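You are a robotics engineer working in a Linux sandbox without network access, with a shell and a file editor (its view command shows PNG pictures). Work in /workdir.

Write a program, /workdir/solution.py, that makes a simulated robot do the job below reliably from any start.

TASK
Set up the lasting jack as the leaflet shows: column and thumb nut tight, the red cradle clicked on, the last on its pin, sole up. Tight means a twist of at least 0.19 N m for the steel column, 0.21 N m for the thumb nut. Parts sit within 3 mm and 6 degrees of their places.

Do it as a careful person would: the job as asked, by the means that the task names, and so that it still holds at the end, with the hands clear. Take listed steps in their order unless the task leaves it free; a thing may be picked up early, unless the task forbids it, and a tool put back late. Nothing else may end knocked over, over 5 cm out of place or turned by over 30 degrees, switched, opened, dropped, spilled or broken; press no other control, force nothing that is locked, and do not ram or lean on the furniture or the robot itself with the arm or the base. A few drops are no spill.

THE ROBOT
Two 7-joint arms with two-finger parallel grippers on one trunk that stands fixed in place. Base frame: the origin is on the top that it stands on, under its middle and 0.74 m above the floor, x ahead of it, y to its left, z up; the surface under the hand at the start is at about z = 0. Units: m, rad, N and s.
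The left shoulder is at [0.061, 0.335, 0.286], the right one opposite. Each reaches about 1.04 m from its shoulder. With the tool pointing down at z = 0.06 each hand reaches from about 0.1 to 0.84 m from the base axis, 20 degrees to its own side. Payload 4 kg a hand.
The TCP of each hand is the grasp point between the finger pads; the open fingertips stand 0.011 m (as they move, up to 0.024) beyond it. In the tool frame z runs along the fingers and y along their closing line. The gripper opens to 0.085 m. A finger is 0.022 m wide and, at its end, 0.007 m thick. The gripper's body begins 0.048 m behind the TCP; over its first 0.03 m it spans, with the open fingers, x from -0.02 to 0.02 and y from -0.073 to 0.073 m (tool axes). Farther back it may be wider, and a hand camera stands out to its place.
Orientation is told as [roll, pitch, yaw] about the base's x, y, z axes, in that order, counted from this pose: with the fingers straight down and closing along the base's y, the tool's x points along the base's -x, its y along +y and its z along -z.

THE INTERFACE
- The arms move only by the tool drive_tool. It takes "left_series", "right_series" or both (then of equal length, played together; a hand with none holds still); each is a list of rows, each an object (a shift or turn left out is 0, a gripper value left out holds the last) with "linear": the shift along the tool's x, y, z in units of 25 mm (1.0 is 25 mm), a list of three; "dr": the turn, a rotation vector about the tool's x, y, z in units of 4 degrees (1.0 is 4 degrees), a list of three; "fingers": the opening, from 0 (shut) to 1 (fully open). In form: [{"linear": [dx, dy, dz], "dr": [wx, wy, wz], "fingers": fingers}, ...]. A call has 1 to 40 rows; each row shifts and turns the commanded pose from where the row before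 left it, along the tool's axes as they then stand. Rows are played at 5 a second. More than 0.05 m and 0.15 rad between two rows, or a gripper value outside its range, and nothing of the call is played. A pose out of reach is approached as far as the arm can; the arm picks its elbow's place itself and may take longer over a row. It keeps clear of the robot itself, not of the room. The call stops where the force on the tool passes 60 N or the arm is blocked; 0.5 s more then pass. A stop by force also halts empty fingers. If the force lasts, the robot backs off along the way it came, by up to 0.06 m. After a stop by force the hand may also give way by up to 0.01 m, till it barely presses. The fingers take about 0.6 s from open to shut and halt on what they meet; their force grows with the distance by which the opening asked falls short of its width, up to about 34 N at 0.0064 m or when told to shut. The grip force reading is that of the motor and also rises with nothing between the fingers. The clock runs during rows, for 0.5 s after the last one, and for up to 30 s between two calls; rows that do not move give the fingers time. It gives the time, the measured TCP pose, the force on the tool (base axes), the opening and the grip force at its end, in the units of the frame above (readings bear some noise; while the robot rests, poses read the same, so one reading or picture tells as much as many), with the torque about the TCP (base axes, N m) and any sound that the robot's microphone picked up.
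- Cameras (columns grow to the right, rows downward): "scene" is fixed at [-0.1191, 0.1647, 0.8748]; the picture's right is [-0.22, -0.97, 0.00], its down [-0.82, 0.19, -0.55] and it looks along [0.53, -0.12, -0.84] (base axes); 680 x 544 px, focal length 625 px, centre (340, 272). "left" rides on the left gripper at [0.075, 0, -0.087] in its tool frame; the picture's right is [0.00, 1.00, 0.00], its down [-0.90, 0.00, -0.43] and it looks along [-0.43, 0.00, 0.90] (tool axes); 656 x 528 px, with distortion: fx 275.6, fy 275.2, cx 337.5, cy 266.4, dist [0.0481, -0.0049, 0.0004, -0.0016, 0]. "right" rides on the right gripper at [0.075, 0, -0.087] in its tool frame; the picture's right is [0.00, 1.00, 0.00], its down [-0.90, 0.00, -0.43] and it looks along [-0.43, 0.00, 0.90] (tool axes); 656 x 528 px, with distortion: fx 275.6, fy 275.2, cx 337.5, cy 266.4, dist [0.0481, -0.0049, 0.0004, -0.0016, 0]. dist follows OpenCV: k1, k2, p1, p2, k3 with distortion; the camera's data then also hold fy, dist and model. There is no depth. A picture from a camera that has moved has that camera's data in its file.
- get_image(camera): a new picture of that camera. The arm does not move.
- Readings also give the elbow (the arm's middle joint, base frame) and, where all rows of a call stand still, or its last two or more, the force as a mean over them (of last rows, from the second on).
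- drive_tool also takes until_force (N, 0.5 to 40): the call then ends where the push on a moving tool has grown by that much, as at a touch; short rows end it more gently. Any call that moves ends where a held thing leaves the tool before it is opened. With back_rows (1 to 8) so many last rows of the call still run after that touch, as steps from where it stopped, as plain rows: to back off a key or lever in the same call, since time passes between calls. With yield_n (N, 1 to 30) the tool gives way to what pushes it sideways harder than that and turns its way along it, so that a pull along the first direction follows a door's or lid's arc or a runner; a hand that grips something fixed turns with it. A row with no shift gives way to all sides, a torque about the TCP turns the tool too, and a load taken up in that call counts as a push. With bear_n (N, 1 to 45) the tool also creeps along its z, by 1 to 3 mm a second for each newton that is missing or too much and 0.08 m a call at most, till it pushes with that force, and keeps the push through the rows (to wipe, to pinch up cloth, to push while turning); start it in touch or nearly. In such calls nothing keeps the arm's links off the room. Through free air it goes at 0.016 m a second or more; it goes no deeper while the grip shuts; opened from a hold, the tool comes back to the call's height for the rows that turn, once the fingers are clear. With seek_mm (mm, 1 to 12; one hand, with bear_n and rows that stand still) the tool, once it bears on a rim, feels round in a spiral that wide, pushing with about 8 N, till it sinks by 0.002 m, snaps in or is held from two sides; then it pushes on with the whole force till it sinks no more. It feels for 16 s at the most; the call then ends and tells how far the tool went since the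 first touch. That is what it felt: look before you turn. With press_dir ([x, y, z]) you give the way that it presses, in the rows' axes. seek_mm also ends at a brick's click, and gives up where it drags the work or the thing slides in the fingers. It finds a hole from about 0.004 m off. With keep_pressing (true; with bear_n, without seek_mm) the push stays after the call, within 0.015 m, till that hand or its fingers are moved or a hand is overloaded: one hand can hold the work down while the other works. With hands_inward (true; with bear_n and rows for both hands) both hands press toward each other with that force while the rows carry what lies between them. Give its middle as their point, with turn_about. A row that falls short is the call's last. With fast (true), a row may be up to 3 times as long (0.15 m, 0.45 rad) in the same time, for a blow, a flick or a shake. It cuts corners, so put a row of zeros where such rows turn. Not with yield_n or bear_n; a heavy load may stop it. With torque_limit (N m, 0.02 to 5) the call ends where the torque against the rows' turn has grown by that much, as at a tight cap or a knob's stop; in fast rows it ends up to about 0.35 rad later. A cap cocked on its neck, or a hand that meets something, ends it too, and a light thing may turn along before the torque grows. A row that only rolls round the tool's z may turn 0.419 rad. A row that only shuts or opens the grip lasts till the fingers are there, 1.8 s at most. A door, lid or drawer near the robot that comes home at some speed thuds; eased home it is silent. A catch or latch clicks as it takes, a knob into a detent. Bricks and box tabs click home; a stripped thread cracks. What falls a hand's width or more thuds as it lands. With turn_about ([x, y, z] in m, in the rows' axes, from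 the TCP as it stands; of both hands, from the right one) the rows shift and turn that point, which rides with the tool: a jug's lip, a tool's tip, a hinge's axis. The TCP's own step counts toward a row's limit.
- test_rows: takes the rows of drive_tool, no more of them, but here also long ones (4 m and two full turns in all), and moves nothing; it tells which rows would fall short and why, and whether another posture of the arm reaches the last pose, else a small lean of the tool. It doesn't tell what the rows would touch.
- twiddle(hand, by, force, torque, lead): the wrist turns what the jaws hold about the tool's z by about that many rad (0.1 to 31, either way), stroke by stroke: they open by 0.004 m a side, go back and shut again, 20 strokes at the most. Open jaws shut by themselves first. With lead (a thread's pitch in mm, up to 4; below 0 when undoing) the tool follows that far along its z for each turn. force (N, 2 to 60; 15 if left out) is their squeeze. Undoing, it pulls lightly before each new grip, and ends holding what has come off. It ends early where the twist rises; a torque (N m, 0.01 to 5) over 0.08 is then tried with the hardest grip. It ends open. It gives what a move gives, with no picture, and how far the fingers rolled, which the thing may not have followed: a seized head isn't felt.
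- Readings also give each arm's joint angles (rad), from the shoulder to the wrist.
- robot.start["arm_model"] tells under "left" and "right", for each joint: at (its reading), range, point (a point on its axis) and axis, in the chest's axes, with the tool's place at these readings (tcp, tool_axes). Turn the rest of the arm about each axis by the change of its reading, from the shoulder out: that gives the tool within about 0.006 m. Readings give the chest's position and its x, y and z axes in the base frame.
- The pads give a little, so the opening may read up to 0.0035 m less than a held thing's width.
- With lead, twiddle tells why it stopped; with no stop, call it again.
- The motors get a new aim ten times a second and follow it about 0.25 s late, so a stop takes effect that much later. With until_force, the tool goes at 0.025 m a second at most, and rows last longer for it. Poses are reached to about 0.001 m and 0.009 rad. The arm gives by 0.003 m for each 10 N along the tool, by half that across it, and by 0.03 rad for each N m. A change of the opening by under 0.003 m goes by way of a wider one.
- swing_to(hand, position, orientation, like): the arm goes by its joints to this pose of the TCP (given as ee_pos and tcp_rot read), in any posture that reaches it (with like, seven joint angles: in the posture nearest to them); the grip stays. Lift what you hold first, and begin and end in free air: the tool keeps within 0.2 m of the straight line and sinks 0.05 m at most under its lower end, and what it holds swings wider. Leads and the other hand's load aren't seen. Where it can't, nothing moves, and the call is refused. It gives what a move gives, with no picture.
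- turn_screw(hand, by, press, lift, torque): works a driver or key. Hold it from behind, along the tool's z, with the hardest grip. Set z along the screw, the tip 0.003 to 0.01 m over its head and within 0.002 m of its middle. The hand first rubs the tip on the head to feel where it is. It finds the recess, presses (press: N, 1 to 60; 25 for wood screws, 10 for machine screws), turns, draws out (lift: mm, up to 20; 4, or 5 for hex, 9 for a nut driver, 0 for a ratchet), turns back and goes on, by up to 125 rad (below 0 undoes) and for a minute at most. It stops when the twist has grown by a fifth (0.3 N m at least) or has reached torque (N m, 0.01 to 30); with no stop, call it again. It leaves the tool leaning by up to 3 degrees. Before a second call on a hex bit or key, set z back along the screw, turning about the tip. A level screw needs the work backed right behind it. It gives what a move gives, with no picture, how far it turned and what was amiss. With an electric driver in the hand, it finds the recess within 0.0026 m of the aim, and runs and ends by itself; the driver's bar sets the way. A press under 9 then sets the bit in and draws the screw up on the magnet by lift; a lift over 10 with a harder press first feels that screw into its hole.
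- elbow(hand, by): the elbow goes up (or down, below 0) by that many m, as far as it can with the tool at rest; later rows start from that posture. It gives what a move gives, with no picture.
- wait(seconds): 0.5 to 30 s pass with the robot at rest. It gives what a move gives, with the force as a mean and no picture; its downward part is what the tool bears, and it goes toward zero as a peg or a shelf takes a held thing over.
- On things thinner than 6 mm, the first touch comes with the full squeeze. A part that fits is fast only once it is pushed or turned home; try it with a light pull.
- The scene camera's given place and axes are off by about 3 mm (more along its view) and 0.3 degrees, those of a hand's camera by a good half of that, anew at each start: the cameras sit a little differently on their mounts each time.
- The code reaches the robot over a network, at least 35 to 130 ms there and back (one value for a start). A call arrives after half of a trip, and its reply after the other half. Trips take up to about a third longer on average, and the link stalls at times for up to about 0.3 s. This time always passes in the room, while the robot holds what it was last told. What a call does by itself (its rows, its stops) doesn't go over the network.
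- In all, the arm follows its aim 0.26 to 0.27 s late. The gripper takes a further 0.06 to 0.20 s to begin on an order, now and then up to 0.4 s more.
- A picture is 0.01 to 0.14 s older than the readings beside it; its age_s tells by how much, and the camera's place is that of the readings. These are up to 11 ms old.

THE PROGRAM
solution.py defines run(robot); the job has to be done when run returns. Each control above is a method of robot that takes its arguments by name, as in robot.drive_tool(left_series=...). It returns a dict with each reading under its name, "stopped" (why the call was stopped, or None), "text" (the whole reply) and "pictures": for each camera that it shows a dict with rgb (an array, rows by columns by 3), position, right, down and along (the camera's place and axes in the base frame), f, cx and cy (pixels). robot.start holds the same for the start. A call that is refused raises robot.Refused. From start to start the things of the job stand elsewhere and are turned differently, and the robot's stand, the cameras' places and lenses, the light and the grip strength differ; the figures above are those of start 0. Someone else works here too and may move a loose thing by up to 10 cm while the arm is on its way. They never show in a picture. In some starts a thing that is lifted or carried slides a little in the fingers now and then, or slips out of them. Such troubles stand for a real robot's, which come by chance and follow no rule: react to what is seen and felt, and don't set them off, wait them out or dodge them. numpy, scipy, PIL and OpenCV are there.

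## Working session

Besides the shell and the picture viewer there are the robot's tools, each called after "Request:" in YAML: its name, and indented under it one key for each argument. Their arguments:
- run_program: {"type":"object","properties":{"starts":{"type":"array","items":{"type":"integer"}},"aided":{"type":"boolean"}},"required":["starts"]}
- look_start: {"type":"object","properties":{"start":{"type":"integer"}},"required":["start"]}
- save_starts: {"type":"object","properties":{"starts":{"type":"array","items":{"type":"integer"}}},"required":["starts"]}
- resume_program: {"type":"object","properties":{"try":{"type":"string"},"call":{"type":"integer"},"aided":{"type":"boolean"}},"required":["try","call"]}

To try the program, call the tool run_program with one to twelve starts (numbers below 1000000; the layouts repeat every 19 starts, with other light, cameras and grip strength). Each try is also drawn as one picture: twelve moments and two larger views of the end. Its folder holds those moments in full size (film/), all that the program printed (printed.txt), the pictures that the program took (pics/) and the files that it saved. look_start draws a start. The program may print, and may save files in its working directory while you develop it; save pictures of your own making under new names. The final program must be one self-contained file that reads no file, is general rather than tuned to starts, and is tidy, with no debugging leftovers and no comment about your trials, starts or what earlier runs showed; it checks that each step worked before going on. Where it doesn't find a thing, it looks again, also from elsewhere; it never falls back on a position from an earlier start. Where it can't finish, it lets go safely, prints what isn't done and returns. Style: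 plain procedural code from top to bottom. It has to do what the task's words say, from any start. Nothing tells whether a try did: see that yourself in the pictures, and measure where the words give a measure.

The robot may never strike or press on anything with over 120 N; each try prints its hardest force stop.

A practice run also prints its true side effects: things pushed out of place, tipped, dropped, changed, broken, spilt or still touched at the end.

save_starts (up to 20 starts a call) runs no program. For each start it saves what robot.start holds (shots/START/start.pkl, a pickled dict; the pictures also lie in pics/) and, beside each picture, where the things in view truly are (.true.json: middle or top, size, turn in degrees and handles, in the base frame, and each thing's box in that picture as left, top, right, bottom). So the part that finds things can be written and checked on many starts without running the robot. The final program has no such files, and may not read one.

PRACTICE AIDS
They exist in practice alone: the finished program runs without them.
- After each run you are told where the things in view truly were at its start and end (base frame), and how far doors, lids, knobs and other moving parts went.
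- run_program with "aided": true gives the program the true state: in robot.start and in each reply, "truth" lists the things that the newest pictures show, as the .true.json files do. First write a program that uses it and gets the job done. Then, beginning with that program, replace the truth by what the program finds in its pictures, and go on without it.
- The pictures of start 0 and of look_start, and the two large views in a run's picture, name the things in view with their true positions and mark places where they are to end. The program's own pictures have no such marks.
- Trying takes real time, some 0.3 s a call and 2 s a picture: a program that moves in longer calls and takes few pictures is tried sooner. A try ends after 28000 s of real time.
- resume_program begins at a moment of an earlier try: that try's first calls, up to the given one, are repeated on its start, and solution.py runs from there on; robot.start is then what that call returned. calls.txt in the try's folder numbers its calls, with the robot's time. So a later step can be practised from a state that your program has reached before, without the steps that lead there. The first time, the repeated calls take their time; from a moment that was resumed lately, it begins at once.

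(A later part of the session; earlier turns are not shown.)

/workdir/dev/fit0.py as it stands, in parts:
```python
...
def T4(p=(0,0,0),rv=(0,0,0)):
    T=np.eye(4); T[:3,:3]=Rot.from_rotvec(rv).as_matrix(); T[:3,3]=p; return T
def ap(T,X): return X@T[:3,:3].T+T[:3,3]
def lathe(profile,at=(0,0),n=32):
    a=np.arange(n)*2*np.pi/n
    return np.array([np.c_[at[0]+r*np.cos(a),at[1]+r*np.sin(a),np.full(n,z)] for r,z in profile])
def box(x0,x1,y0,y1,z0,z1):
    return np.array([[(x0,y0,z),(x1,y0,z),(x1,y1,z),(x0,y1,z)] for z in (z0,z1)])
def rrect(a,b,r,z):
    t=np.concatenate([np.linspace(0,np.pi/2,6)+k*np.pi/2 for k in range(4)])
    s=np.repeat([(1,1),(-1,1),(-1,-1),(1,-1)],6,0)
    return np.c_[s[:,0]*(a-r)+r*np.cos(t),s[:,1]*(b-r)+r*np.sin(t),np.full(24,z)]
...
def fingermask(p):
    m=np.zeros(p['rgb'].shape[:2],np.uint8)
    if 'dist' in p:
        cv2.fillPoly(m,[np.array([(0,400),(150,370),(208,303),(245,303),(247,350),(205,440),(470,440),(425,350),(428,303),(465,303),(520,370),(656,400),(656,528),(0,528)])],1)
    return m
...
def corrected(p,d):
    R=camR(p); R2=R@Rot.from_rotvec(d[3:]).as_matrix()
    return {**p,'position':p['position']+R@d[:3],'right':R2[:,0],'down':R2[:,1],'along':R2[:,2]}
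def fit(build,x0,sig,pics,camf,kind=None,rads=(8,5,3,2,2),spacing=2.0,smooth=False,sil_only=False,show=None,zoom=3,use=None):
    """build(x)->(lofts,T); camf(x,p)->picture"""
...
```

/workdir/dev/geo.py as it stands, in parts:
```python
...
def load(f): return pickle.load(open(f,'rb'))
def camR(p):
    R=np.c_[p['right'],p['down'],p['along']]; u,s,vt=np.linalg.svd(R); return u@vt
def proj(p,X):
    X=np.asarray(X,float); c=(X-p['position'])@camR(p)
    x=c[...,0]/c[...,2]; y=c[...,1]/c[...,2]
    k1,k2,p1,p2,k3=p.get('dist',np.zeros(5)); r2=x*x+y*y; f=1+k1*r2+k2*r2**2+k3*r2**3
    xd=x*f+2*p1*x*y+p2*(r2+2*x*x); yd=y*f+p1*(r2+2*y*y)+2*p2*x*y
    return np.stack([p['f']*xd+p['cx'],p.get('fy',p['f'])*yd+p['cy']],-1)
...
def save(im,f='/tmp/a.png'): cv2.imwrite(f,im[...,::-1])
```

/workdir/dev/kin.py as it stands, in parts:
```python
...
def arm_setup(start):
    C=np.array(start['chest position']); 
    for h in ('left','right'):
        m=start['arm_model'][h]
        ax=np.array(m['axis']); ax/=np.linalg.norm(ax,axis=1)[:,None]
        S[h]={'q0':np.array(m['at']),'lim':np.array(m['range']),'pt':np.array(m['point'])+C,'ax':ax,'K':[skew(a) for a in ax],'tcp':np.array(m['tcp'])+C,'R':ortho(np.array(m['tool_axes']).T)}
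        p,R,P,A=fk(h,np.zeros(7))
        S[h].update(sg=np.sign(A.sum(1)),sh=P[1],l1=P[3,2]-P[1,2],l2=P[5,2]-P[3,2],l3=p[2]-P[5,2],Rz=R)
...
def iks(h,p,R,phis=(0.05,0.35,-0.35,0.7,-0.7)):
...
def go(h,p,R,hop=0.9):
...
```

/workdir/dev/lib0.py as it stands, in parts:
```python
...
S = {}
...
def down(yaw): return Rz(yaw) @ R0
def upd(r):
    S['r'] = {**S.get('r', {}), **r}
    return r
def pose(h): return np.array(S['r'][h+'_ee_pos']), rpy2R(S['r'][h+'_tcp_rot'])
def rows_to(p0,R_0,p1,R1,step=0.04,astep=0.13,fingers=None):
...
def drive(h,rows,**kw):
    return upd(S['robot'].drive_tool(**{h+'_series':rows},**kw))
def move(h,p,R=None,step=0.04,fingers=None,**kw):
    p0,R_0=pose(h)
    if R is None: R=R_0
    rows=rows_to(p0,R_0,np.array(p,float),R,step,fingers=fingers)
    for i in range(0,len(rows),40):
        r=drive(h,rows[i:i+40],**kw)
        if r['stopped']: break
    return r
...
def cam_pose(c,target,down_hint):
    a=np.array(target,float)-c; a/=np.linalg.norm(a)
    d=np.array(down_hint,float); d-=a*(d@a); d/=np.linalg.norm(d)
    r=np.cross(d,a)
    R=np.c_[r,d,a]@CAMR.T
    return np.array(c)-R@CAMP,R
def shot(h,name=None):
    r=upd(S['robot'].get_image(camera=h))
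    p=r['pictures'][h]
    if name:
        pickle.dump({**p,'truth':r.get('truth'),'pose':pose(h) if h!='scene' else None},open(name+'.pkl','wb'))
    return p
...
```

View /tmp/a.png

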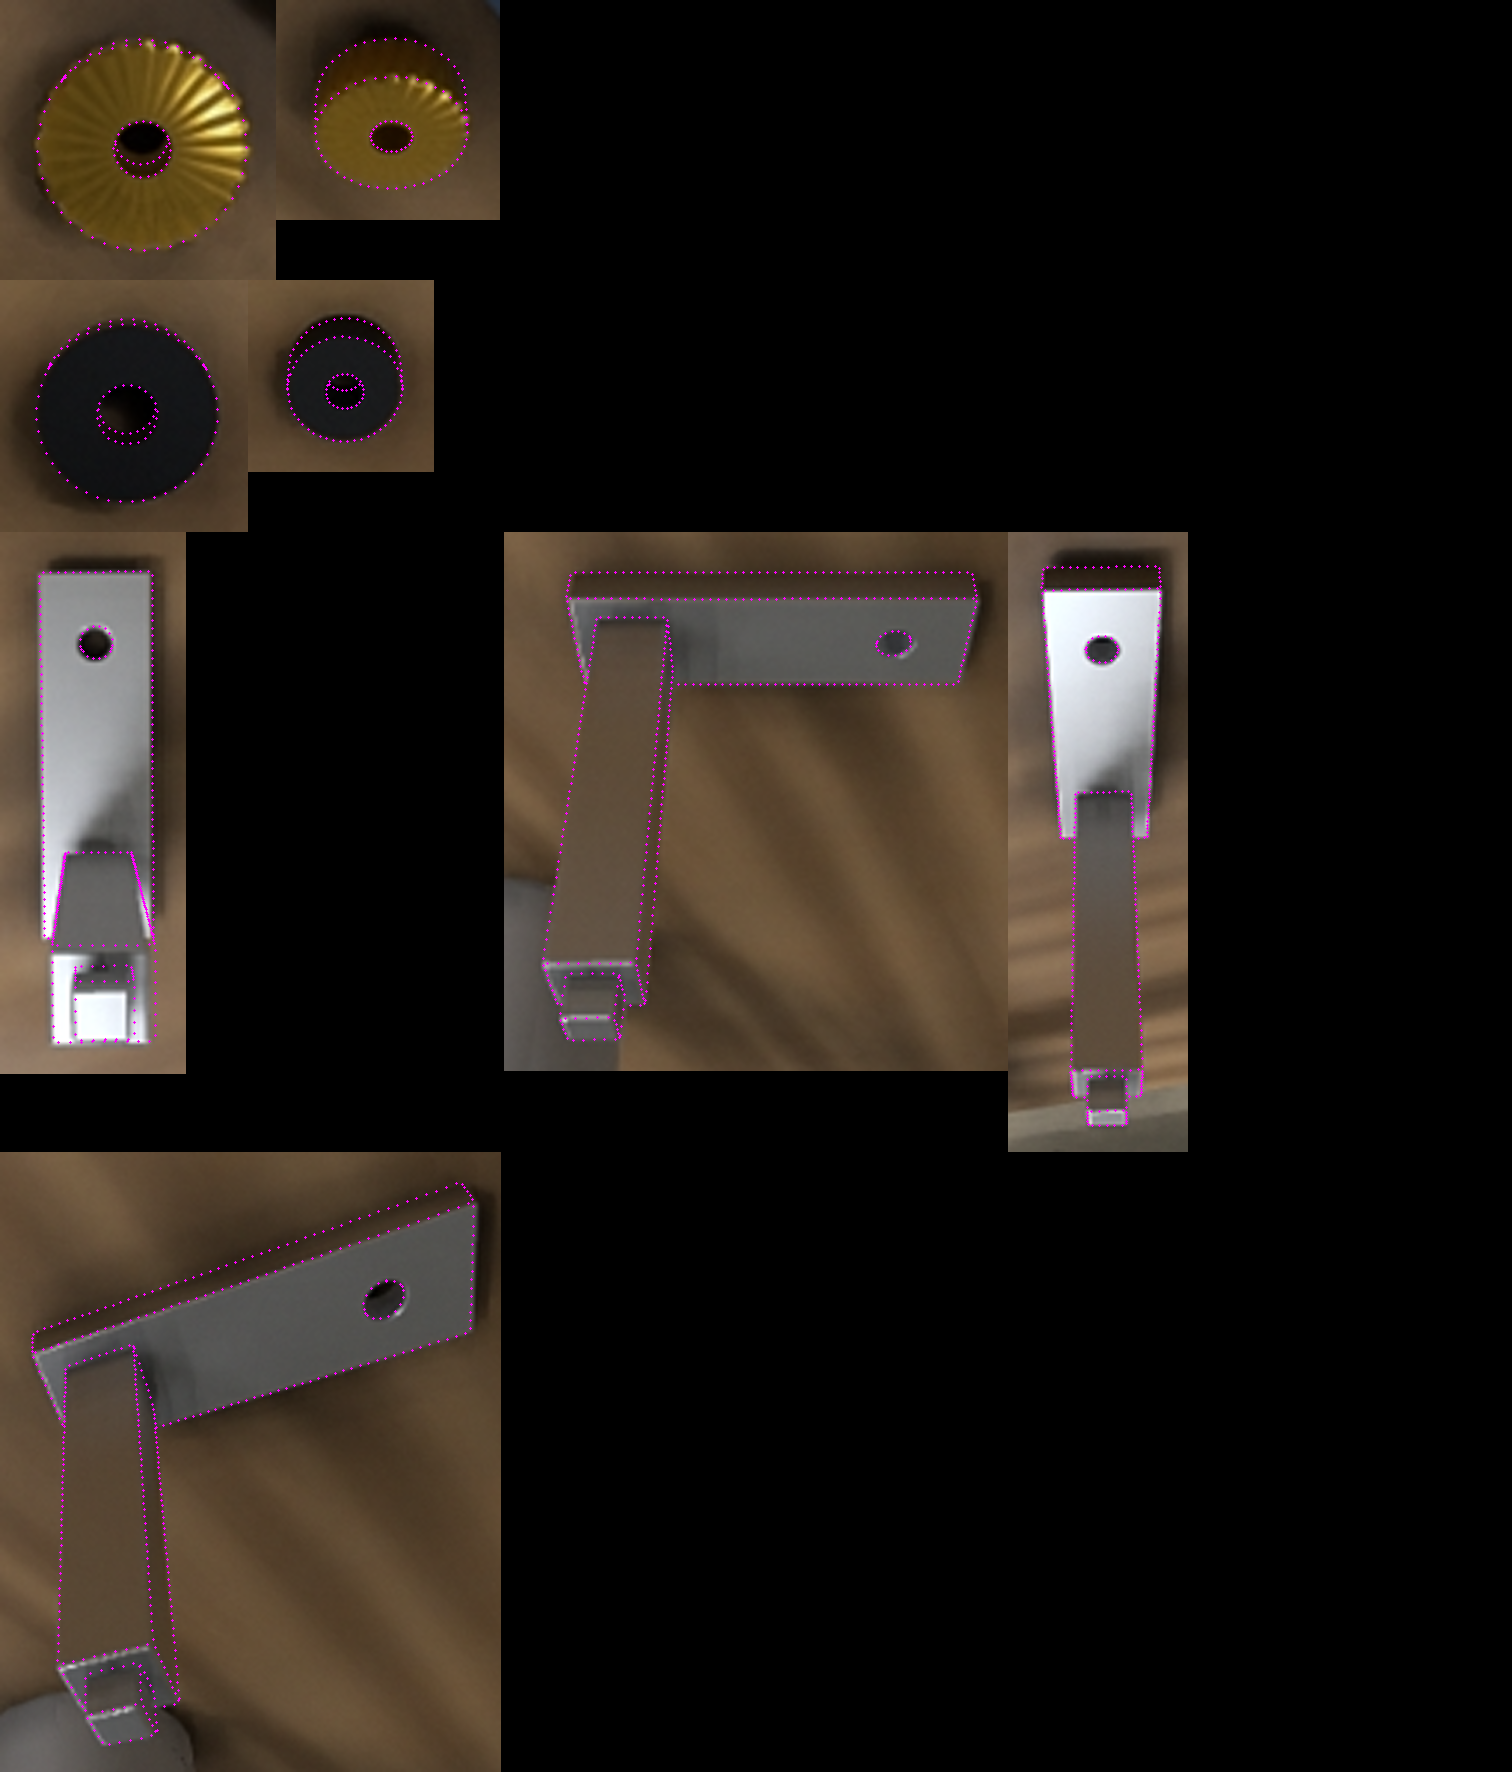

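```bash
cd /workdir/dev && cat > e4.py <<'EOF'
def run(robot):
    S['robot']=robot; upd(robot.start); arm_setup(robot.start)
    c=np.array([0.29,0.0,0.016])
    for h,o in (('left','right'),('right','left')):
        s=1 if o=='left' else -1
        go(o,[0.3,0.35*s,0.42],down(np.pi))
        k=0
        for yaw in (-2.4,-1.6,-0.8,0.8,1.6,2.4,3.1):
            for z in (0.17,):
                R=down(yaw); f=np.array([np.cos(yaw),np.sin(yaw),0])
                p=c+f*0.03+[0,0,z]
                if go(h,p+[0,0,0.03],R):
                    move(h,p,R)
                    shot(h,f'{h}{k}a')
                    upd(robot.wait(seconds=1.0)); shot(h,f'{h}{k}b')
                    k+=1
        move(h,pose(h)[0]+[0,0,0.15])
EOF
cat lib0.py kin.py e4.py > ../solution.py
```

```text
(no output)
```

Request:
run_program:
  starts: [3]

```text
start 3: the program ran to its end; ended at 132 s after 79 calls; force stops 0; side effects: none; picture: runs/006_start3/film.png
truly, at the start (base frame, m): brass pin middle [0.376, 0.313, 0.026], turned 63.0 degrees; toe slide middle [0.22, -0.21, 0.057], turned -23.0 degrees; black spacer middle [0.426, -0.335, 0.005], turned -105.0 degrees; green last middle [0.252, 0.272, 0.033], turned 157.0 degrees; steel column middle [0.378, 0.059, 0.038], turned -141.0 degrees; thumb nut middle [0.373, -0.062, 0.009], turned 156.0 degrees; toe cradle middle [0.373, -0.144, 0.011], turned 171.0 degrees; pin holder middle [0.38, 0.23, 0.008], turned -85.0 degrees; leaflet middle [0.586, 0.033, 0.133], turned -89.0 degrees
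truly, at the end (base frame, m): brass pin middle [0.376, 0.313, 0.026], turned 63.0 degrees; toe slide middle [0.22, -0.21, 0.057], turned -23.0 degrees; black spacer middle [0.426, -0.335, 0.005], turned -105.0 degrees; green last middle [0.252, 0.272, 0.033], turned 157.0 degrees; steel column middle [0.378, 0.059, 0.038], turned -141.0 degrees; thumb nut middle [0.373, -0.062, 0.009], turned 156.0 degrees; toe cradle middle [0.373, -0.144, 0.011], turned 171.0 degrees; leaflet middle [0.586, 0.033, 0.133], turned -89.0 degrees; pin holder middle [0.38, 0.23, 0.008], turned -85.0 degrees
go right 8.6 [ 0.11 -0.18  0.15  1.66  0.03  1.66  0.04] 0.035 [ 0.  -0.4  0.1]
go left 22.4 [ 1.13  0.33  0.13  1.77 -0.05  1.04 -1.72] 0.02 [ 0.   0.2 -0.4]
go left 28.0 [ 1.09  0.37  0.12  1.71 -0.05  1.06 -2.49] 0.031 [ 0.3  0.3 -0.2]
go left 32.8 [ 1.46  0.44  0.74  1.71 -0.32  1.12 -2.97] 0.01 [-0.1  0.   0.5]
go left 49.6 [ 0.99  0.31  0.14  1.8  -0.05  1.03  1.51] 0.077 [ 0.2 -0.3  0. ]
go left 55.1 [ 1.04  0.26  0.16  1.87 -0.05  1.01  0.68] 0.029 [-0.3 -0.3 -0.3]
go left 61.0 [ 1.11  0.26  0.16  1.88 -0.05  1.01 -0.18] 0.021 [-0.3 -0.1 -0.3]
go left 66.4 [ 1.14  0.28  0.15  1.84 -0.05  1.02 -0.93] 0.016 [-0.2  0.2  0.3]
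go left 75.6 [-0.25 -0.17 -0.12  1.65 -0.02  1.66  0.12] 0.009 [ 0.2  0.  -0.1]
go right 78.4 [ 0.85  0.26 -0.16  1.87  0.05  1.01 -0.29] 0.023 [ 0.   0.5 -0.1]
go right 84.1 [ 0.79  0.27 -0.15  1.86  0.05  1.01  0.58] 0.052 [ 0.2 -0.1  0.4]
go right 89.8 [ 0.78  0.31 -0.13  1.8   0.05  1.03  1.41] 0.041 [-0.4 -0.4 -0.3]
go right 97.5 [ 0.87  0.39 -0.11  1.69  0.05  1.07  2.95] 0.059 [0.1 0.2 0.5]
go right 117.2 [ 0.92  0.37 -0.12  1.71  0.05  1.06 -2.59] 0.042 [-0.3  0.2 -0.2]
go right 122.7 [ 0.94  0.33 -0.13  1.77  0.05  1.04 -1.82] 0.017 [-0.2  0.3 -0.4]
go right 128.0 [ 0.91  0.29 -0.14  1.83  0.05  1.02 -1.12] 0.017 [-0.3  0.4  0.6]
```

```bash
cd /workdir/dev && cat > g4.py <<'EOF'
from fit0 import *
np.set_printoptions(precision=2,suppress=True,linewidth=200)
L0=lambda n: load(f'/workdir/runs/006_start3/{n}.pkl')
def plate(x):
    px,py,yaw=x[-3:]
    lo=[np.array([rrect(124.8,49.9,12,0),rrect(124.8,49.9,12,15.8)])]
    lo+=[lathe([(4.7,16.85),(4.7,16.9)],(i*110,j*38),12) for i in (1,-1) for j in (1,-1)]
    lo+=[box(13,103,15.6,23,16,20.3),box(13,103,-23,-15.6,16,20.3),lathe([(6,16),(6,27),(5,28)],(-75,0),16),lathe([(4,16),(4,44),(3,45)],(88,0),16)]
    return lo,T4((px/1000,py/1000,0),(0,0,np.radians(yaw)))
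for h in ('left','right'):
  for ab in 'ab':
    pics=[L0(f'{h}{k}{ab}') for k in range(7)]
    x=fit(plate,[0]*6+[290,0,-90],[2]*3+[3]*3+[5,5,2],pics,lambda x,p: corrected(p,x[:6]/1000),spacing=4,rads=(8,4,2,2))
    print(h,ab,x)
    import io,contextlib
    for p in pics:
        with contextlib.redirect_stdout(io.StringIO()) as o: y=fit(plate,x[6:],[5,5,2],[corrected(p,x[:6]/1000)],lambda x,p:p,spacing=4,rads=(3,2,2))
        pp,R=p['pose']; 
        print('   ',y-x[6:],o.getvalue().strip(),'cam in tool',(p['position']-pp)@R*1000,Rot.from_matrix(R.T@camR(p)).as_rotvec()*1000)
EOF
time python3 g4.py
```

```text
rms 0.391 n 3604
left a [ -0.18   2.48  -3.63   3.19  -3.6   -1.19 290.3    0.37 -89.94]
    [-0.22 -0.12  0.  ] rms 0.324 n 519 cam in tool [ 75.58   0.19 -87.6 ] [-348.7  -348.66 1542.62]
    [ 0.28 -0.25  0.03] rms 0.336 n 515 cam in tool [ 75.29   0.5  -87.66] [-349.44 -349.74 1540.9 ]
    [-0.03  0.12 -0.05] rms 0.321 n 519 cam in tool [ 74.97   0.75 -87.6 ] [-350.55 -348.65 1541.6 ]
    [-0.46  0.38  0.01] rms 0.347 n 514 cam in tool [ 74.53   0.11 -87.4 ] [-349.71 -349.99 1540.89]
    [ 0.47 -0.32 -0.04] rms 0.37 n 499 cam in tool [ 74.94  -0.67 -87.53] [-348.17 -348.86 1540.98]
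    [ 0.09  0.1  -0.04] rms 0.351 n 514 cam in tool [ 74.95  -0.72 -87.85] [-348.18 -346.93 1541.25]
    [-0.04  0.15  0.06] rms 0.329 n 520 cam in tool [ 75.39  -0.4  -87.65] [-348.63 -347.4  1540.46]
rms 0.337 n 3605
left b [ -1.68   1.81  -3.78   0.89   1.46  -0.43 290.52   0.28 -89.88]
    [0.05 0.04 0.03] rms 0.322 n 519 cam in tool [ 75.72   0.28 -87.5 ] [-348.3  -348.98 1542.02]
    [-0.07 -0.09  0.02] rms 0.314 n 515 cam in tool [ 75.31   0.57 -87.51] [-349.35 -348.74 1541.66]
    [ 0.   -0.11 -0.04] rms 0.334 n 519 cam in tool [ 74.86   0.71 -87.65] [-348.31 -349.68 1541.33]
    [-0.04  0.11 -0.  ] rms 0.334 n 514 cam in tool [ 74.46  -0.28 -87.6 ] [-350.34 -349.34 1540.76]
    [ 0.    0.09 -0.02] rms 0.364 n 506 cam in tool [ 74.71  -0.32 -87.18] [-348.7  -349.51 1542.51]
    [-0.02 -0.01 -0.01] rms 0.339 n 514 cam in tool [ 75.05  -0.65 -87.8 ] [-348.84 -347.54 1541.27]
    [0.08 0.05 0.03] rms 0.323 n 519 cam in tool [ 75.66  -0.42 -87.7 ] [-349.01 -348.69 1540.23]
rms 0.347 n 3595
right a [ -1.13  -0.64  -2.59  -5.29   0.13   0.65 288.58   0.37 -89.99]
    [-0.01  0.    0.03] rms 0.32 n 517 cam in tool [ 74.5   -1.4  -87.52] [-349.   -346.76 1542.2 ]
    [-0.   -0.09 -0.03] rms 0.315 n 506 cam in tool [ 75.3   -1.25 -87.1 ] [-348.55 -347.65 1541.96]
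    [ 0.02  0.23 -0.06] rms 0.32 n 519 cam in tool [ 76.21  -0.53 -87.17] [-349.33 -347.7  1542.86]
    [ 0.14  0.   -0.03] rms 0.338 n 511 cam in tool [ 75.86   0.89 -86.9 ] [-349.65 -349.85 1540.99]
    [-0.06 -0.56 -0.01] rms 0.339 n 511 cam in tool [ 74.99   1.24 -87.  ] [-347.95 -348.6  1539.87]
    [-0.14  0.04  0.04] rms 0.329 n 511 cam in tool [ 73.83   0.45 -86.8 ] [-349.16 -348.69 1542.17]
    [0.06 0.25 0.05] rms 0.356 n 519 cam in tool [ 73.64  -0.49 -87.4 ] [-348.55 -347.71 1540.78]
rms 0.329 n 3601
right b [ -0.88   0.06  -2.6   -2.78  -0.83   1.16 288.74   0.49 -90.05]
    [0.09 0.17 0.03] rms 0.309 n 519 cam in tool [ 74.67  -1.31 -87.18] [-348.84 -348.49 1542.13]
    [ 0.03 -0.07 -0.01] rms 0.32 n 511 cam in tool [ 75.28  -1.4  -87.02] [-348.98 -346.67 1540.9 ]
    [-0.07  0.06 -0.04] rms 0.322 n 519 cam in tool [ 76.14  -0.29 -87.17] [-348.38 -348.27 1542.69]
    [ 0.05 -0.06 -0.01] rms 0.326 n 511 cam in tool [ 75.82   0.89 -86.95] [-349.26 -349.35 1540.8 ]
    [ 0.05  0.05 -0.01] rms 0.331 n 512 cam in tool [ 74.69   1.06 -87.1 ] [-349.78 -348.35 1540.24]
    [-0.06 -0.02 -0.  ] rms 0.319 n 511 cam in tool [ 73.89   0.53 -87.  ] [-348.63 -348.92 1542.35]
    [-0.1  -0.13  0.03] rms 0.333 n 519 cam in tool [ 73.92  -0.48 -87.05] [-349.6  -348.72 1540.79]
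real	0m23.022s
user	0m28.358s
sys	0m0.581s
```

```bash
cd /workdir/dev && python3 - <<'EOF'
from fit0 import *
np.set_printoptions(precision=2,suppress=True,linewidth=200)
a=np.arctan2(0.4305,0.9026)
CAMR=np.array([[0,1,0],[-np.cos(a),0,-np.sin(a)],[-np.sin(a),0,np.cos(a)]]).T
import glob
for pat in ('006_start3/left?b','006_start3/right?b','003_start0/*'):
    print(pat)
    for f in sorted(glob.glob(f'/workdir/runs/{pat}.pkl'))[:8]:
        p=load(f); pp,R=p['pose']
        Rt=camR(p)@CAMR.T
        print((p['position']-pp-Rt@[0.075,0,-0.087])*1000,Rot.from_matrix(Rt@R.T).as_rotvec()*1000, Rot.from_matrix(R@np.diag([-1,1,-1])).as_euler('xyz')*1000)
EOF
```

```text
006_start3/left?b
[0.74 0.32 0.47] [0.69 0.04 0.4 ] [    2.     0. -2394.]
[0.67 0.29 0.51] [-0.09 -0.2   0.87] [   -7.     4. -1599.]
[0.59 0.37 0.66] [-0.8   0.74  0.91] [   6.   -2. -799.]
[0.54 0.37 0.69] [ 1.02 -0.59  1.66] [ -5.   4. 799.]
[0.37 0.31 0.18] [ 0.12 -0.48 -0.17] [   3.   -5. 1599.]
[0.44 0.27 0.73] [-1.03 -0.36  1.47] [   2.   -0. 2398.]
[0.68 0.25 0.69] [ 0.29 -0.08  2.24] [   2.    0. 3094.]
006_start3/right?b
[-1.07  0.74  0.15] [ 0.19 -0.4   0.43] [   -3.     7. -2400.]
[-1.14  0.44 -0.08] [ 1.38 -1.09  2.03] [    0.     1. -1604.]
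[-1.05  0.67  0.11] [ 0.7   0.55 -0.09] [  -2.    3. -799.]
[-1.24  0.11 -0.01] [ 0.05 -0.62  1.56] [ -5.   2. 801.]
[-1.28  0.29  0.11] [0.18 0.4  2.35] [  -2.    0. 1598.]
[-1.15  0.34 -0.02] [-0.04 -0.36  0.11] [   2.    0. 2405.]
[-1.09  0.38  0.07] [-0.17  0.29  1.73] [  -1.    2. 3101.]
003_start0/*
[0.45 0.52 0.4 ] [1.8  0.35 1.48] [  -5. -653. -796.]
[0.44 0.08 0.71] [ 1.57 -0.37 -0.01] [ -2. 347. 297.]
[-0.16 -0.21  0.51] [ 0.43 -0.12  0.21] [   2. -555.  300.]
[0.21 0.16 0.15] [ 1.11 -0.34  0.15] [    0.  -553. -1302.]
[ 0.16 -0.06  0.59] [ 1.44 -0.8  -0.46] [   -2.   447. -1569.]
[0.43 0.09 0.18] [2.73 0.13 0.5 ] [    0.  -759. -1599.]
[ 0.17 -0.32  0.63] [ 1.32 -0.41 -0.84] [  -1. -646.    2.]
[-0.01  0.31 -0.3 ] [0.56 0.17 0.14] [   2.  346. -794.]
```

```bash
cd /workdir/dev && cat > e5.py <<'EOF'
def run(robot):
    S['robot']=robot; upd(robot.start); arm_setup(robot.start)
    h='left'
    go('right',[0.3,-0.25,0.45],down(0))
    def view(name,t,yaw,d,tilt,sgn=1):
        t=np.array(t); f=np.array([np.cos(yaw),np.sin(yaw),0])
        a=f*np.sin(tilt)-np.array([0,0,1])*np.cos(tilt)
        p,R=cam_pose(t-a*d,t,sgn*(f*np.cos(tilt)+np.array([0,0,1])*np.sin(tilt)))
        q,_=pose(h)
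        if not iks(h,p,R): print('skip',name); return
        if q[2]<0.17: move(h,[q[0],q[1],0.17])
        if go(h,[p[0],p[1],max(p[2],0.17)],R):
            move(h,p,R); upd(robot.wait(seconds=1.0)); shot(h,name)
    for k,(yaw,d) in enumerate([(-1.6,0.2),(-2.8,0.3),(1.6,0.2),(3.0,0.18)]): view(f'cal{k}',(0.45,0.06,0.016),yaw,d,0.3)
    t=(0.545,0.282,0.033)
    for k,(yaw,d,tilt) in enumerate([(-1.6,0.19,0),(1.6,0.19,0),(-1.6,0.19,0.7),(-1.6,0.19,1.25),(-2.3,0.2,1.2),(-0.8,0.2,1.2),(1.6,0.19,0.7),(1.6,0.18,1.2),(0.8,0.19,1.15),(2.4,0.19,1.15),(3.1,0.2,0.9),(0,0.2,0.9)]):
        view(f'last{k}',t,yaw,d,tilt)
EOF
cat lib0.py kin.py e5.py > ../solution.py
```

```text
(no output)
```

Request:
run_program:
  starts: [0]
  aided: true

```text
start 0: the program ran to its end; ended at 147 s after 80 calls; force stops 0; side effects: none; picture: runs/007_start0/film.png
truly, at the start (base frame, m): brass pin middle [0.626, 0.162, 0.026], turned -67.0 degrees; toe slide middle [0.116, 0.174, 0.057], turned -100.0 degrees; black spacer middle [0.183, 0.194, 0.005], turned -64.0 degrees; green last middle [0.545, 0.282, 0.033], turned -95.0 degrees; steel column middle [0.538, -0.014, 0.038], turned 78.0 degrees; thumb nut middle [0.118, -0.022, 0.009], turned 37.0 degrees; toe cradle middle [0.322, 0.214, 0.011], turned 18.0 degrees; leaflet middle [0.413, -0.276, 0.133], turned -170.0 degrees; pin holder middle [0.68, -0.03, 0.008], turned -175.0 degrees
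truly, at the end (base frame, m): brass pin middle [0.626, 0.162, 0.026], turned -67.0 degrees; toe slide middle [0.116, 0.174, 0.057], turned -100.0 degrees; black spacer middle [0.183, 0.194, 0.005], turned -64.0 degrees; green last middle [0.545, 0.282, 0.033], turned -95.0 degrees; steel column middle [0.538, -0.014, 0.038], turned 78.0 degrees; thumb nut middle [0.118, -0.022, 0.009], turned 37.0 degrees; toe cradle middle [0.322, 0.214, 0.011], turned 18.0 degrees; pin holder middle [0.68, -0.03, 0.008], turned -175.0 degrees; leaflet middle [0.413, -0.276, 0.133], turned -170.0 degrees
go right 2.4 [ 0.56 -0.14  0.19  1.53  0.03  1.75  2.78] 0.028 [-0.7 -0.8  0.4]
go left 5.0 [ 0.74  0.58  0.09  1.53  0.08  1.12 -2.24] 0.034 [-0.4 -0.3  0.1]
go left 13.2 [ 0.7   0.46  0.1   1.61  0.09  0.99 -1.  ] 0.018 [0.2 0.2 0.4]
go left 22.9 [ 0.59  0.47  0.1   1.72 -0.22  0.89  1.18] 0.048 [ 0.3 -0.   0.5]
go left 32.5 [ 0.73  0.43  0.11  1.79  0.03  0.79 -0.52] 0.017 [ 0.3 -0.4 -0.3]
go left 42.0 [ 0.46  0.66  0.08  1.47  0.39  1.2  -2.11] 0.036 [-0.2  0.1  0.3]
go left 59.5 [-0.18  0.6   0.09  1.59 -0.54  1.12  2.08] 0.051 [-0.3 -0.1 -0.2]
go left 74.4 [-0.06  0.57  0.09  1.58 -0.34  1.07 -1.22] 0.017 [ 0.4 -0.2 -0.1]
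go left 80.5 [-0.42  0.8   0.07  1.44 -0.74  1.43 -0.75] 0.025 [-0.4  0.   0.1]
go left 87.8 [-0.33  1.18 -0.37  0.6  -0.16  1.96 -0.78] 0.019 [ 0.  -0.2  0.5]
go left 97.3 [-0.41  0.42  0.12  2.21 -1.31  0.81 -0.73] 0.013 [-0.6 -0.2  0. ]
go left 108.2 [0.35 0.61 0.08 1.5  0.22 1.12 1.15] 0.032 [ 0.3 -0.5 -0.2]
go left 114.1 [0.6  0.85 0.07 1.28 0.57 1.49 0.81] 0.004 [-0.4  0.1 -0.4]
go left 121.2 [0.73 0.48 0.11 2.02 0.98 0.81 0.94] 0.035 [-0.2  0.4 -0.2]
no ik [0.58918841 0.24152278 0.17      ]
go left 130.4 [ 0.1   1.04  0.06  0.69 -0.06  1.87 -0.02] 0.005 [-0.3  0.3  0.1]
go left 144.2 [0.28 0.25 0.15 2.22 0.11 0.23 2.9 ] 0.07 [0.1 0.1 0. ]
```

```bash
cd /workdir/dev && cat > g5.py <<'EOF'
from fit0 import *
import glob,os
from scipy.interpolate import PchipInterpolator
np.set_printoptions(precision=1,suppress=True,linewidth=200)
a=np.arctan2(0.4305,0.9026)
CAMR=np.array([[0,1,0],[-np.cos(a),0,-np.sin(a)],[-np.sin(a),0,np.cos(a)]]).T
def L0(f):
    p=load(f); pp,R=p['pose']; p['position']=pp+camR(p)@CAMR.T@[0.075,0,-0.087]; return p
def plate(x):
    px,py,yaw=x[-3:]
    lo=[np.array([rrect(124.8,49.9,12,0),rrect(124.8,49.9,12,15.8)])]
    lo+=[lathe([(4.7,16.85),(4.7,16.9)],(i*110,j*38),12) for i in (1,-1) for j in (1,-1)]
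    lo+=[box(13,103,15.6,23,16,20.3),box(13,103,-23,-15.6,16,20.3),lathe([(6,16),(6,27),(5,28)],(-75,0),16),lathe([(4,16),(4,44),(3,45)],(88,0),16)]
    return lo,T4((px/1000,py/1000,0),(0,0,np.radians(yaw)))
if __name__=='__main__':
  x=fit(plate,[0]*6+[450,60,180],[2]*3+[3]*3+[5,5,2],[L0(f) for f in glob.glob('/workdir/runs/007_start0/cal*.pkl')],lambda x,p: corrected(p,x[:6]/1000),spacing=4,rads=(8,4,2,2))
  print(x.round(2).tolist())
  pics=[corrected(L0(f),x[:6]/1000) for f in sorted(glob.glob('/workdir/runs/007_start0/last*.pkl'))]
  pickle.dump(pics,open('/tmp/lastpics.pkl','wb'))
  # visual hull
  T=T4((0.545,0.282,0),(0,0,np.radians(-5)))
  g=np.stack(np.meshgrid(np.arange(-82,82.1,1),np.arange(-40,40.1,1),np.arange(0,72,1),indexing='ij'),-1)/1000
  X=ap(T,g.reshape(-1,3)); inside=np.ones(len(X),bool)
  for p in pics:
    im=p['rgb'].astype(float); m=(im[...,1]>0.95*im[...,0])&(im[...,1]>1.25*im[...,2])
    n,lab,st,_=cv2.connectedComponentsWithStats(m.astype(np.uint8)); c=proj(p,[[0.545,0.282,0.02]])[0].astype(int); m=lab==lab[c[1],c[0]]
    from scipy.ndimage import binary_fill_holes,binary_closing
    m=binary_fill_holes(binary_closing(m,iterations=6))|(fingermask(p)>0)
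    uv=np.round(proj(p,X)).astype(int); inside&=m[np.clip(uv[:,1],0,527),np.clip(uv[:,0],0,655)]
  V=inside.reshape(g.shape[:3]); np.save('/tmp/hull.npy',V)
  ims=[np.flipud(V.any(1).T),np.flipud(V.any(2).T)]+[np.flipud(V[i+82].T) for i in range(-72,76,12)]
  top=np.vstack(ims[:2]); rest=np.vstack([np.hstack(ims[2:7]),np.hstack(ims[7:12])])
  H=max(top.shape[0],rest.shape[0]); W=np.hstack([np.pad(top,((0,H-top.shape[0]),(0,0))),np.pad(rest,((0,H-rest.shape[0]),(0,0)))])
  cv2.imwrite('/tmp/a.png',cv2.resize(W.astype(np.uint8)*255,None,fx=3,fy=3,interpolation=cv2.INTER_NEAREST))
  for i in list(range(-78,80,6)):
    s=V[i+82]
    if s.any():
        zs=np.flatnonzero(s.any(0)); print(i,zs.min(),zs.max(),[(int(np.flatnonzero(s[:,z])[0]-40),int(np.flatnonzero(s[:,z])[-1]-40)) for z in (2,8,15,25,35,45,55,64) if s[:,z].any()])
EOF
time python3 g5.py
```

```text
rms 0.376 n 2127
[0.37, -0.99, -2.46, -0.95, 2.65, -6.94, 450.06, 60.03, 180.44]
-78 6 14 [(-3, 1)]
-72 0 51 [(-14, 18), (-15, 19), (-14, 18), (-10, 16), (-7, 13), (-4, 8)]
-66 0 64 [(-19, 22), (-22, 23), (-21, 23), (-17, 20), (-14, 17), (-11, 14), (-8, 11), (1, 7)]
-60 0 67 [(-23, 23), (-24, 25), (-22, 25), (-20, 22), (-17, 19), (-13, 17), (-10, 13), (-8, 10)]
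-54 0 67 [(-23, 24), (-25, 27), (-23, 26), (-20, 23), (-17, 20), (-14, 17), (-11, 13), (-8, 10)]
-48 0 66 [(-24, 24), (-25, 27), (-24, 26), (-21, 23), (-17, 20), (-15, 17), (-11, 6), (-5, 5)]
-42 0 63 [(-24, 25), (-25, 27), (-24, 26), (-22, 23), (-19, 20), (-15, 17), (-11, 8)]
-36 0 65 [(-23, 24), (-25, 26), (-24, 26), (-22, 23), (-19, 20), (-15, 18), (-12, 16), (-7, 5)]
-30 0 67 [(-23, 23), (-25, 26), (-24, 25), (-22, 22), (-19, 20), (-16, 19), (-13, 17), (-9, 10)]
-24 0 67 [(-24, 23), (-25, 26), (-24, 25), (-22, 22), (-19, 21), (-16, 20), (-13, 18), (-8, 9)]
-18 0 67 [(-24, 23), (-25, 26), (-24, 25), (-22, 23), (-20, 22), (-17, 21), (-13, 18), (-9, 9)]
-12 0 64 [(-24, 24), (-26, 26), (-25, 25), (-23, 24), (-20, 23), (-17, 21), (-14, 14), (-1, 3)]
-6 0 60 [(-25, 24), (-27, 27), (-26, 26), (-23, 24), (-20, 23), (-17, 20), (-10, 10)]
0 0 55 [(-26, 25), (-28, 27), (-27, 27), (-24, 24), (-21, 23), (-16, 15), (-1, 4)]
6 0 50 [(-28, 27), (-28, 29), (-28, 28), (-24, 25), (-21, 22), (-11, 12)]
12 0 45 [(-28, 29), (-29, 30), (-28, 28), (-24, 25), (-18, 19), (-1, 4)]
18 0 40 [(-29, 30), (-30, 31), (-29, 29), (-25, 26), (-15, 17)]
24 0 36 [(-30, 31), (-31, 32), (-30, 30), (-25, 26), (-9, 12)]
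30 0 34 [(-31, 32), (-31, 32), (-30, 31), (-24, 25)]
36 0 32 [(-30, 32), (-31, 33), (-30, 32), (-22, 25)]
42 0 31 [(-30, 32), (-30, 33), (-29, 31), (-19, 23)]
48 0 29 [(-29, 31), (-30, 33), (-28, 31), (-15, 20)]
54 0 28 [(-26, 30), (-28, 31), (-26, 30), (-8, 15)]
60 0 25 [(-24, 27), (-25, 28), (-24, 28), (-1, 10)]
66 0 23 [(-18, 22), (-22, 25), (-20, 24)]
72 0 20 [(-10, 14), (-16, 20), (-12, 19)]
78 10 13 []
real	0m7.127s
user	0m8.688s
sys	0m1.022s
```

View /tmp/a.png

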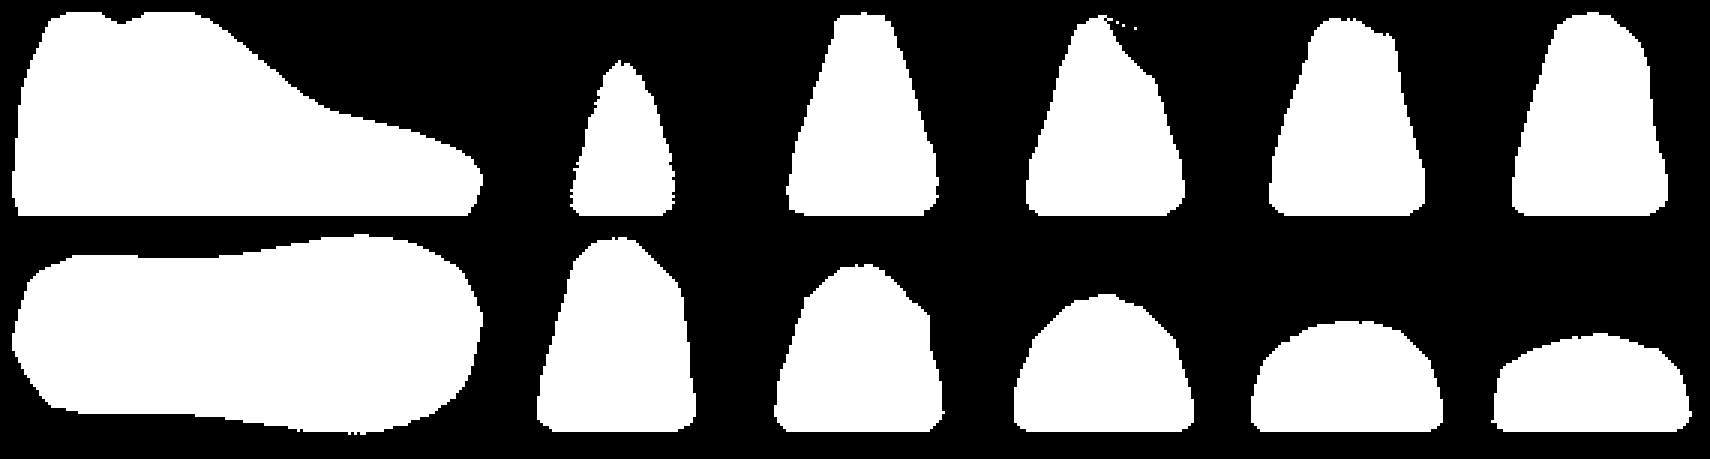

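```bash
cd /workdir/dev && cat > g6.py <<'EOF'
from fit0 import *
np.set_printoptions(precision=1,suppress=True,linewidth=200)
pics=pickle.load(open('/tmp/lastpics.pkl','rb'))
# x, yc, z0, z1, w0, w1, w2, w3
tab=np.array([(-77,0,4,22,5,4,3,2),(-74,0,1,46,13,10,6,3),(-69,0,0,63,19,14,8,5),(-61,0,0,66,23,18,11,8),(-45,0,0,66,25,19,12,9),(-20,0,0,66,24.5,19,12,8),(-8,0,0,60,25.5,20,12,5),(6,0,0,49,27.5,22,13,5),(20,0,0,37,30,25,15,5),(36,0,0,31,31.5,27,17,6),(52,1,0,27,29.5,26,17,6),(64,1,0,23,24,21,14,5),(72,1,2,19,16,14,9,4),(77,1,8,14,5,5,3,2)],float)
def loft(tab):
    out=[]
    for x,yc,z0,z1,w0,w1,w2,w3 in tab:
        H=z1-z0; e=min(7,0.3*H)
        half=np.array([(w0*0.85,0),(w0*0.97,0.35*e),(w0,e),(w1,e+(H-e)*0.45),(w2,e+(H-e)*0.85),(w3,H)])
        ring=np.vstack([half,half[::-1]*[-1,1]])
        out.append(np.c_[np.full(12,x),ring+[yc,z0]])
    return np.array(out)
def build(x):
    t=tab.copy(); t[:,1:]=x[5:].reshape(-1,7); t[0,0]=x[3]; t[-1,0]=x[4]
    return [loft(t)],T4((x[0]/1000,x[1]/1000,0),(0,0,np.radians(x[2])))
if __name__=='__main__':
    x0=np.r_[545,282,-5,-77,77,tab[:,1:].ravel()]; sig=np.r_[0.05,0.05,0.05,1,1,np.tile([0.5,0.3,1,1,1,1,0.7],len(tab))]
    x=fit(build,x0,sig,pics,lambda x,p:p,kind='green',rads=(5,3,2),spacing=4,smooth=True,show='/tmp/a.png',zoom=1.6)
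    t=tab.copy(); t[:,1:]=x[5:].reshape(-1,7); t[0,0]=x[3]; t[-1,0]=x[4]; print(x[:5]); print(t); np.save('/tmp/lasttab.npy',t)
    T=build(x)[1]
    def hole(y): return [lathe([(y[3],y[2]-0.01),(y[3],y[2])],y[:2],24)],T
    print(fit(hole,[-46,0,66,5],[2,2,2,1],[pics[i] for i in (0,1,4,8)],lambda x,p:p,rads=(6,4,2,1.5),spacing=1,show='/tmp/b.png',zoom=8))
EOF
time python3 g6.py
```

```text
rms 0.351 n 1302
[545.1 282.1  -5.  -77.3  77.4]
[[-77.3  -0.4   3.8  22.    4.7   4.    3.    2. ]
 [-74.    1.4   0.7  44.3  14.9  10.5   6.1   2.3]
 [-69.    1.2   0.3  61.8  20.5  15.7   8.5   3.9]
 [-61.    1.1   0.9  66.3  25.8  20.   10.5   7.7]
 [-45.    0.4   0.9  64.4  26.8  20.2  12.4   8.7]
 [-20.   -0.    0.9  66.5  25.8  20.3  12.    7. ]
 [ -8.   -0.    0.7  60.4  26.6  20.4  13.4   6.3]
 [  6.    0.1   0.2  48.5  28.9  24.   14.5   5.7]
 [ 20.    0.5  -0.3  37.6  31.5  27.7  16.7   5.3]
 [ 36.    0.8  -0.6  31.2  33.2  31.3  18.4   5.6]
 [ 52.    1.6  -0.6  26.5  30.6  29.4  17.8   5.7]
 [ 64.    1.8   0.6  24.   25.6  24.5  15.8   4.8]
 [ 72.    2.5   2.3  20.6  17.5  17.5  12.2   4.2]
 [ 77.4   2.3   7.9  15.1   6.3   5.7   2.4   2.2]]
rms 0.319 n 149
[-41.6   1.4  66.1   5.5]
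real	0m26.252s
user	0m28.516s
sys	0m0.334s
```

View /tmp/a.png

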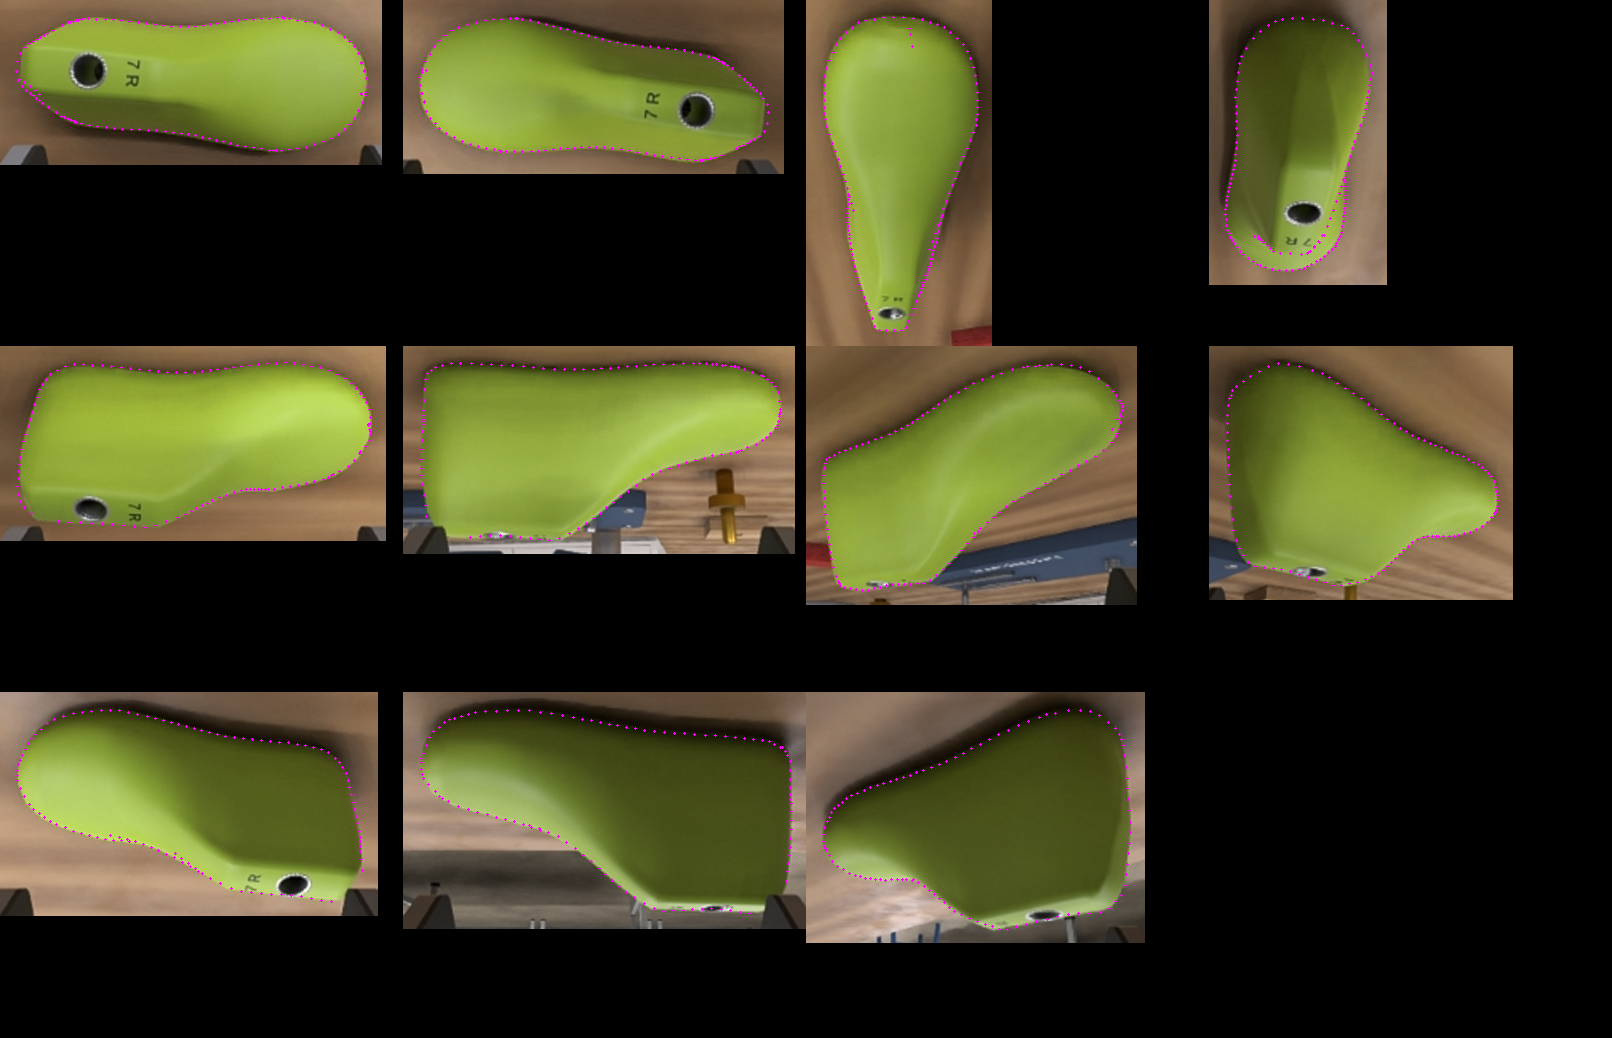

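View /tmp/b.png

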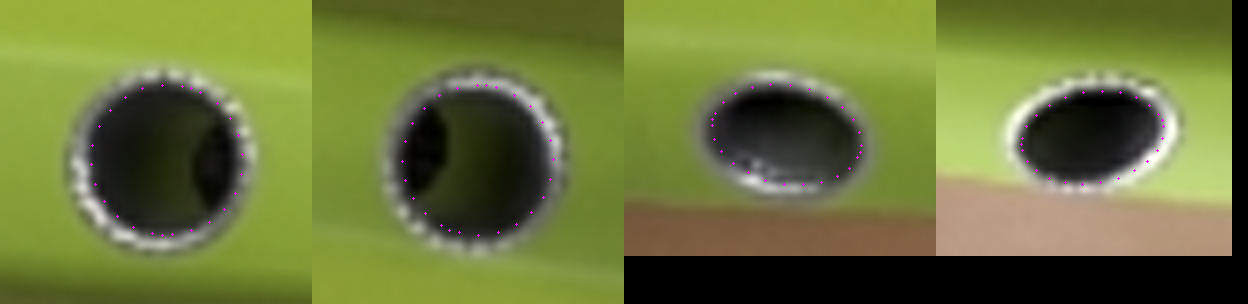

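```bash
cd /workdir/dev && cat > man0.py <<'EOF'
def extra(r):
    return {k:v for k,v in r.items() if not k.startswith(('left_','right_','chest')) and k not in ('text','truth','pictures','clock','stopped') and 'allow' not in k}
def rep(h,tag=''):
    r=S['r']; l=S['last']
    print(tag,'t',r['clock'],'p',r[h+'_ee_pos'],'rot',r[h+'_tcp_rot'],'F',r[h+'_contact_force'],'T',r[h+'_ft_torque'],'w',r[h+'_grip_width'],'gf',r[h+'_grip_force'],'stop',l['stopped'],extra(l))
def upd(r):
    S['r'] = {**S.get('r', {}), **r}; S['last']=r
    return r
def fine(h,p,R,tol=0.0003):
    p=np.array(p,float)
    for i in range(5):
        p0,R_0=pose(h)
        if i and np.linalg.norm((p-p0)*[1,1,0.5])<tol and Rot.from_matrix(R_0.T@R).magnitude()<0.005: break
        drive(h,rows_to(p0,R_0,p,R,0.02)+[{}]*3)
    print('  fine',i,((pose(h)[0]-p)*1000).round(1),(Rot.from_matrix(pose(h)[1]@R.T).as_rotvec()*1000).round(0))
def grip(h,w): drive(h,[{'fingers':w/0.085}]+[{}]*2)
def truth(name):
    r=S['robot'].get_image(camera='scene')
    for t in r['truth']['things'] if isinstance(r['truth'],dict) else r['truth']:
        if name in t['name']: print('  TRUTH',{k:v for k,v in t.items() if k not in ('box','size')}); return t
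    print('  TRUTH none')
def pick(h,xy,z,yaw,w,lift):
    p,_=pose(h)
    if p[2]<0.2: move(h,[p[0],p[1],0.2])
    go(h,[*xy,0.2],down(yaw)); grip(h,w)
    fine(h,[*xy,z+0.03],down(yaw)); fine(h,[*xy,z],down(yaw)); off=pose(h)[0]-[*xy,z]
    grip(h,0); rep(h,'grip')
    move(h,[*xy,lift],down(yaw),step=0.02); rep(h,'lift')
    return off
EOF
cat > e6.py <<'EOF'
def run(robot):
    S['robot']=robot; upd(robot.start); arm_setup(robot.start)
    go('right',[0.3,-0.3,0.42],down(np.pi))
    h='left'; yaw=np.pi/2+0.3
    A=np.array([0.29,0.075]); B=np.array([0.29,-0.088])
    pick(h,(0.378,0.059),0.07,yaw,0.055,0.12)
    shot(h,'colheld')
    move(h,[*A,0.12],down(yaw),step=0.02); fine(h,[*A,0.103],down(yaw))
    drive(h,[{'linear':[0,0,0.06]}]*12,until_force=4); rep(h,'touch')
    drive(h,[{}]*10,bear_n=6); rep(h,'bear')
    truth('column')
    for i in range(3):
        r=upd(robot.twiddle(hand=h,by=6.3,force=15,torque=0.3,lead=1.75)); rep(h,'tw'); 
        if i==0: print(r['text'])
        truth('column')
EOF
cat lib0.py kin.py man0.py e6.py > ../solution.py
```

```text
(no output)
```

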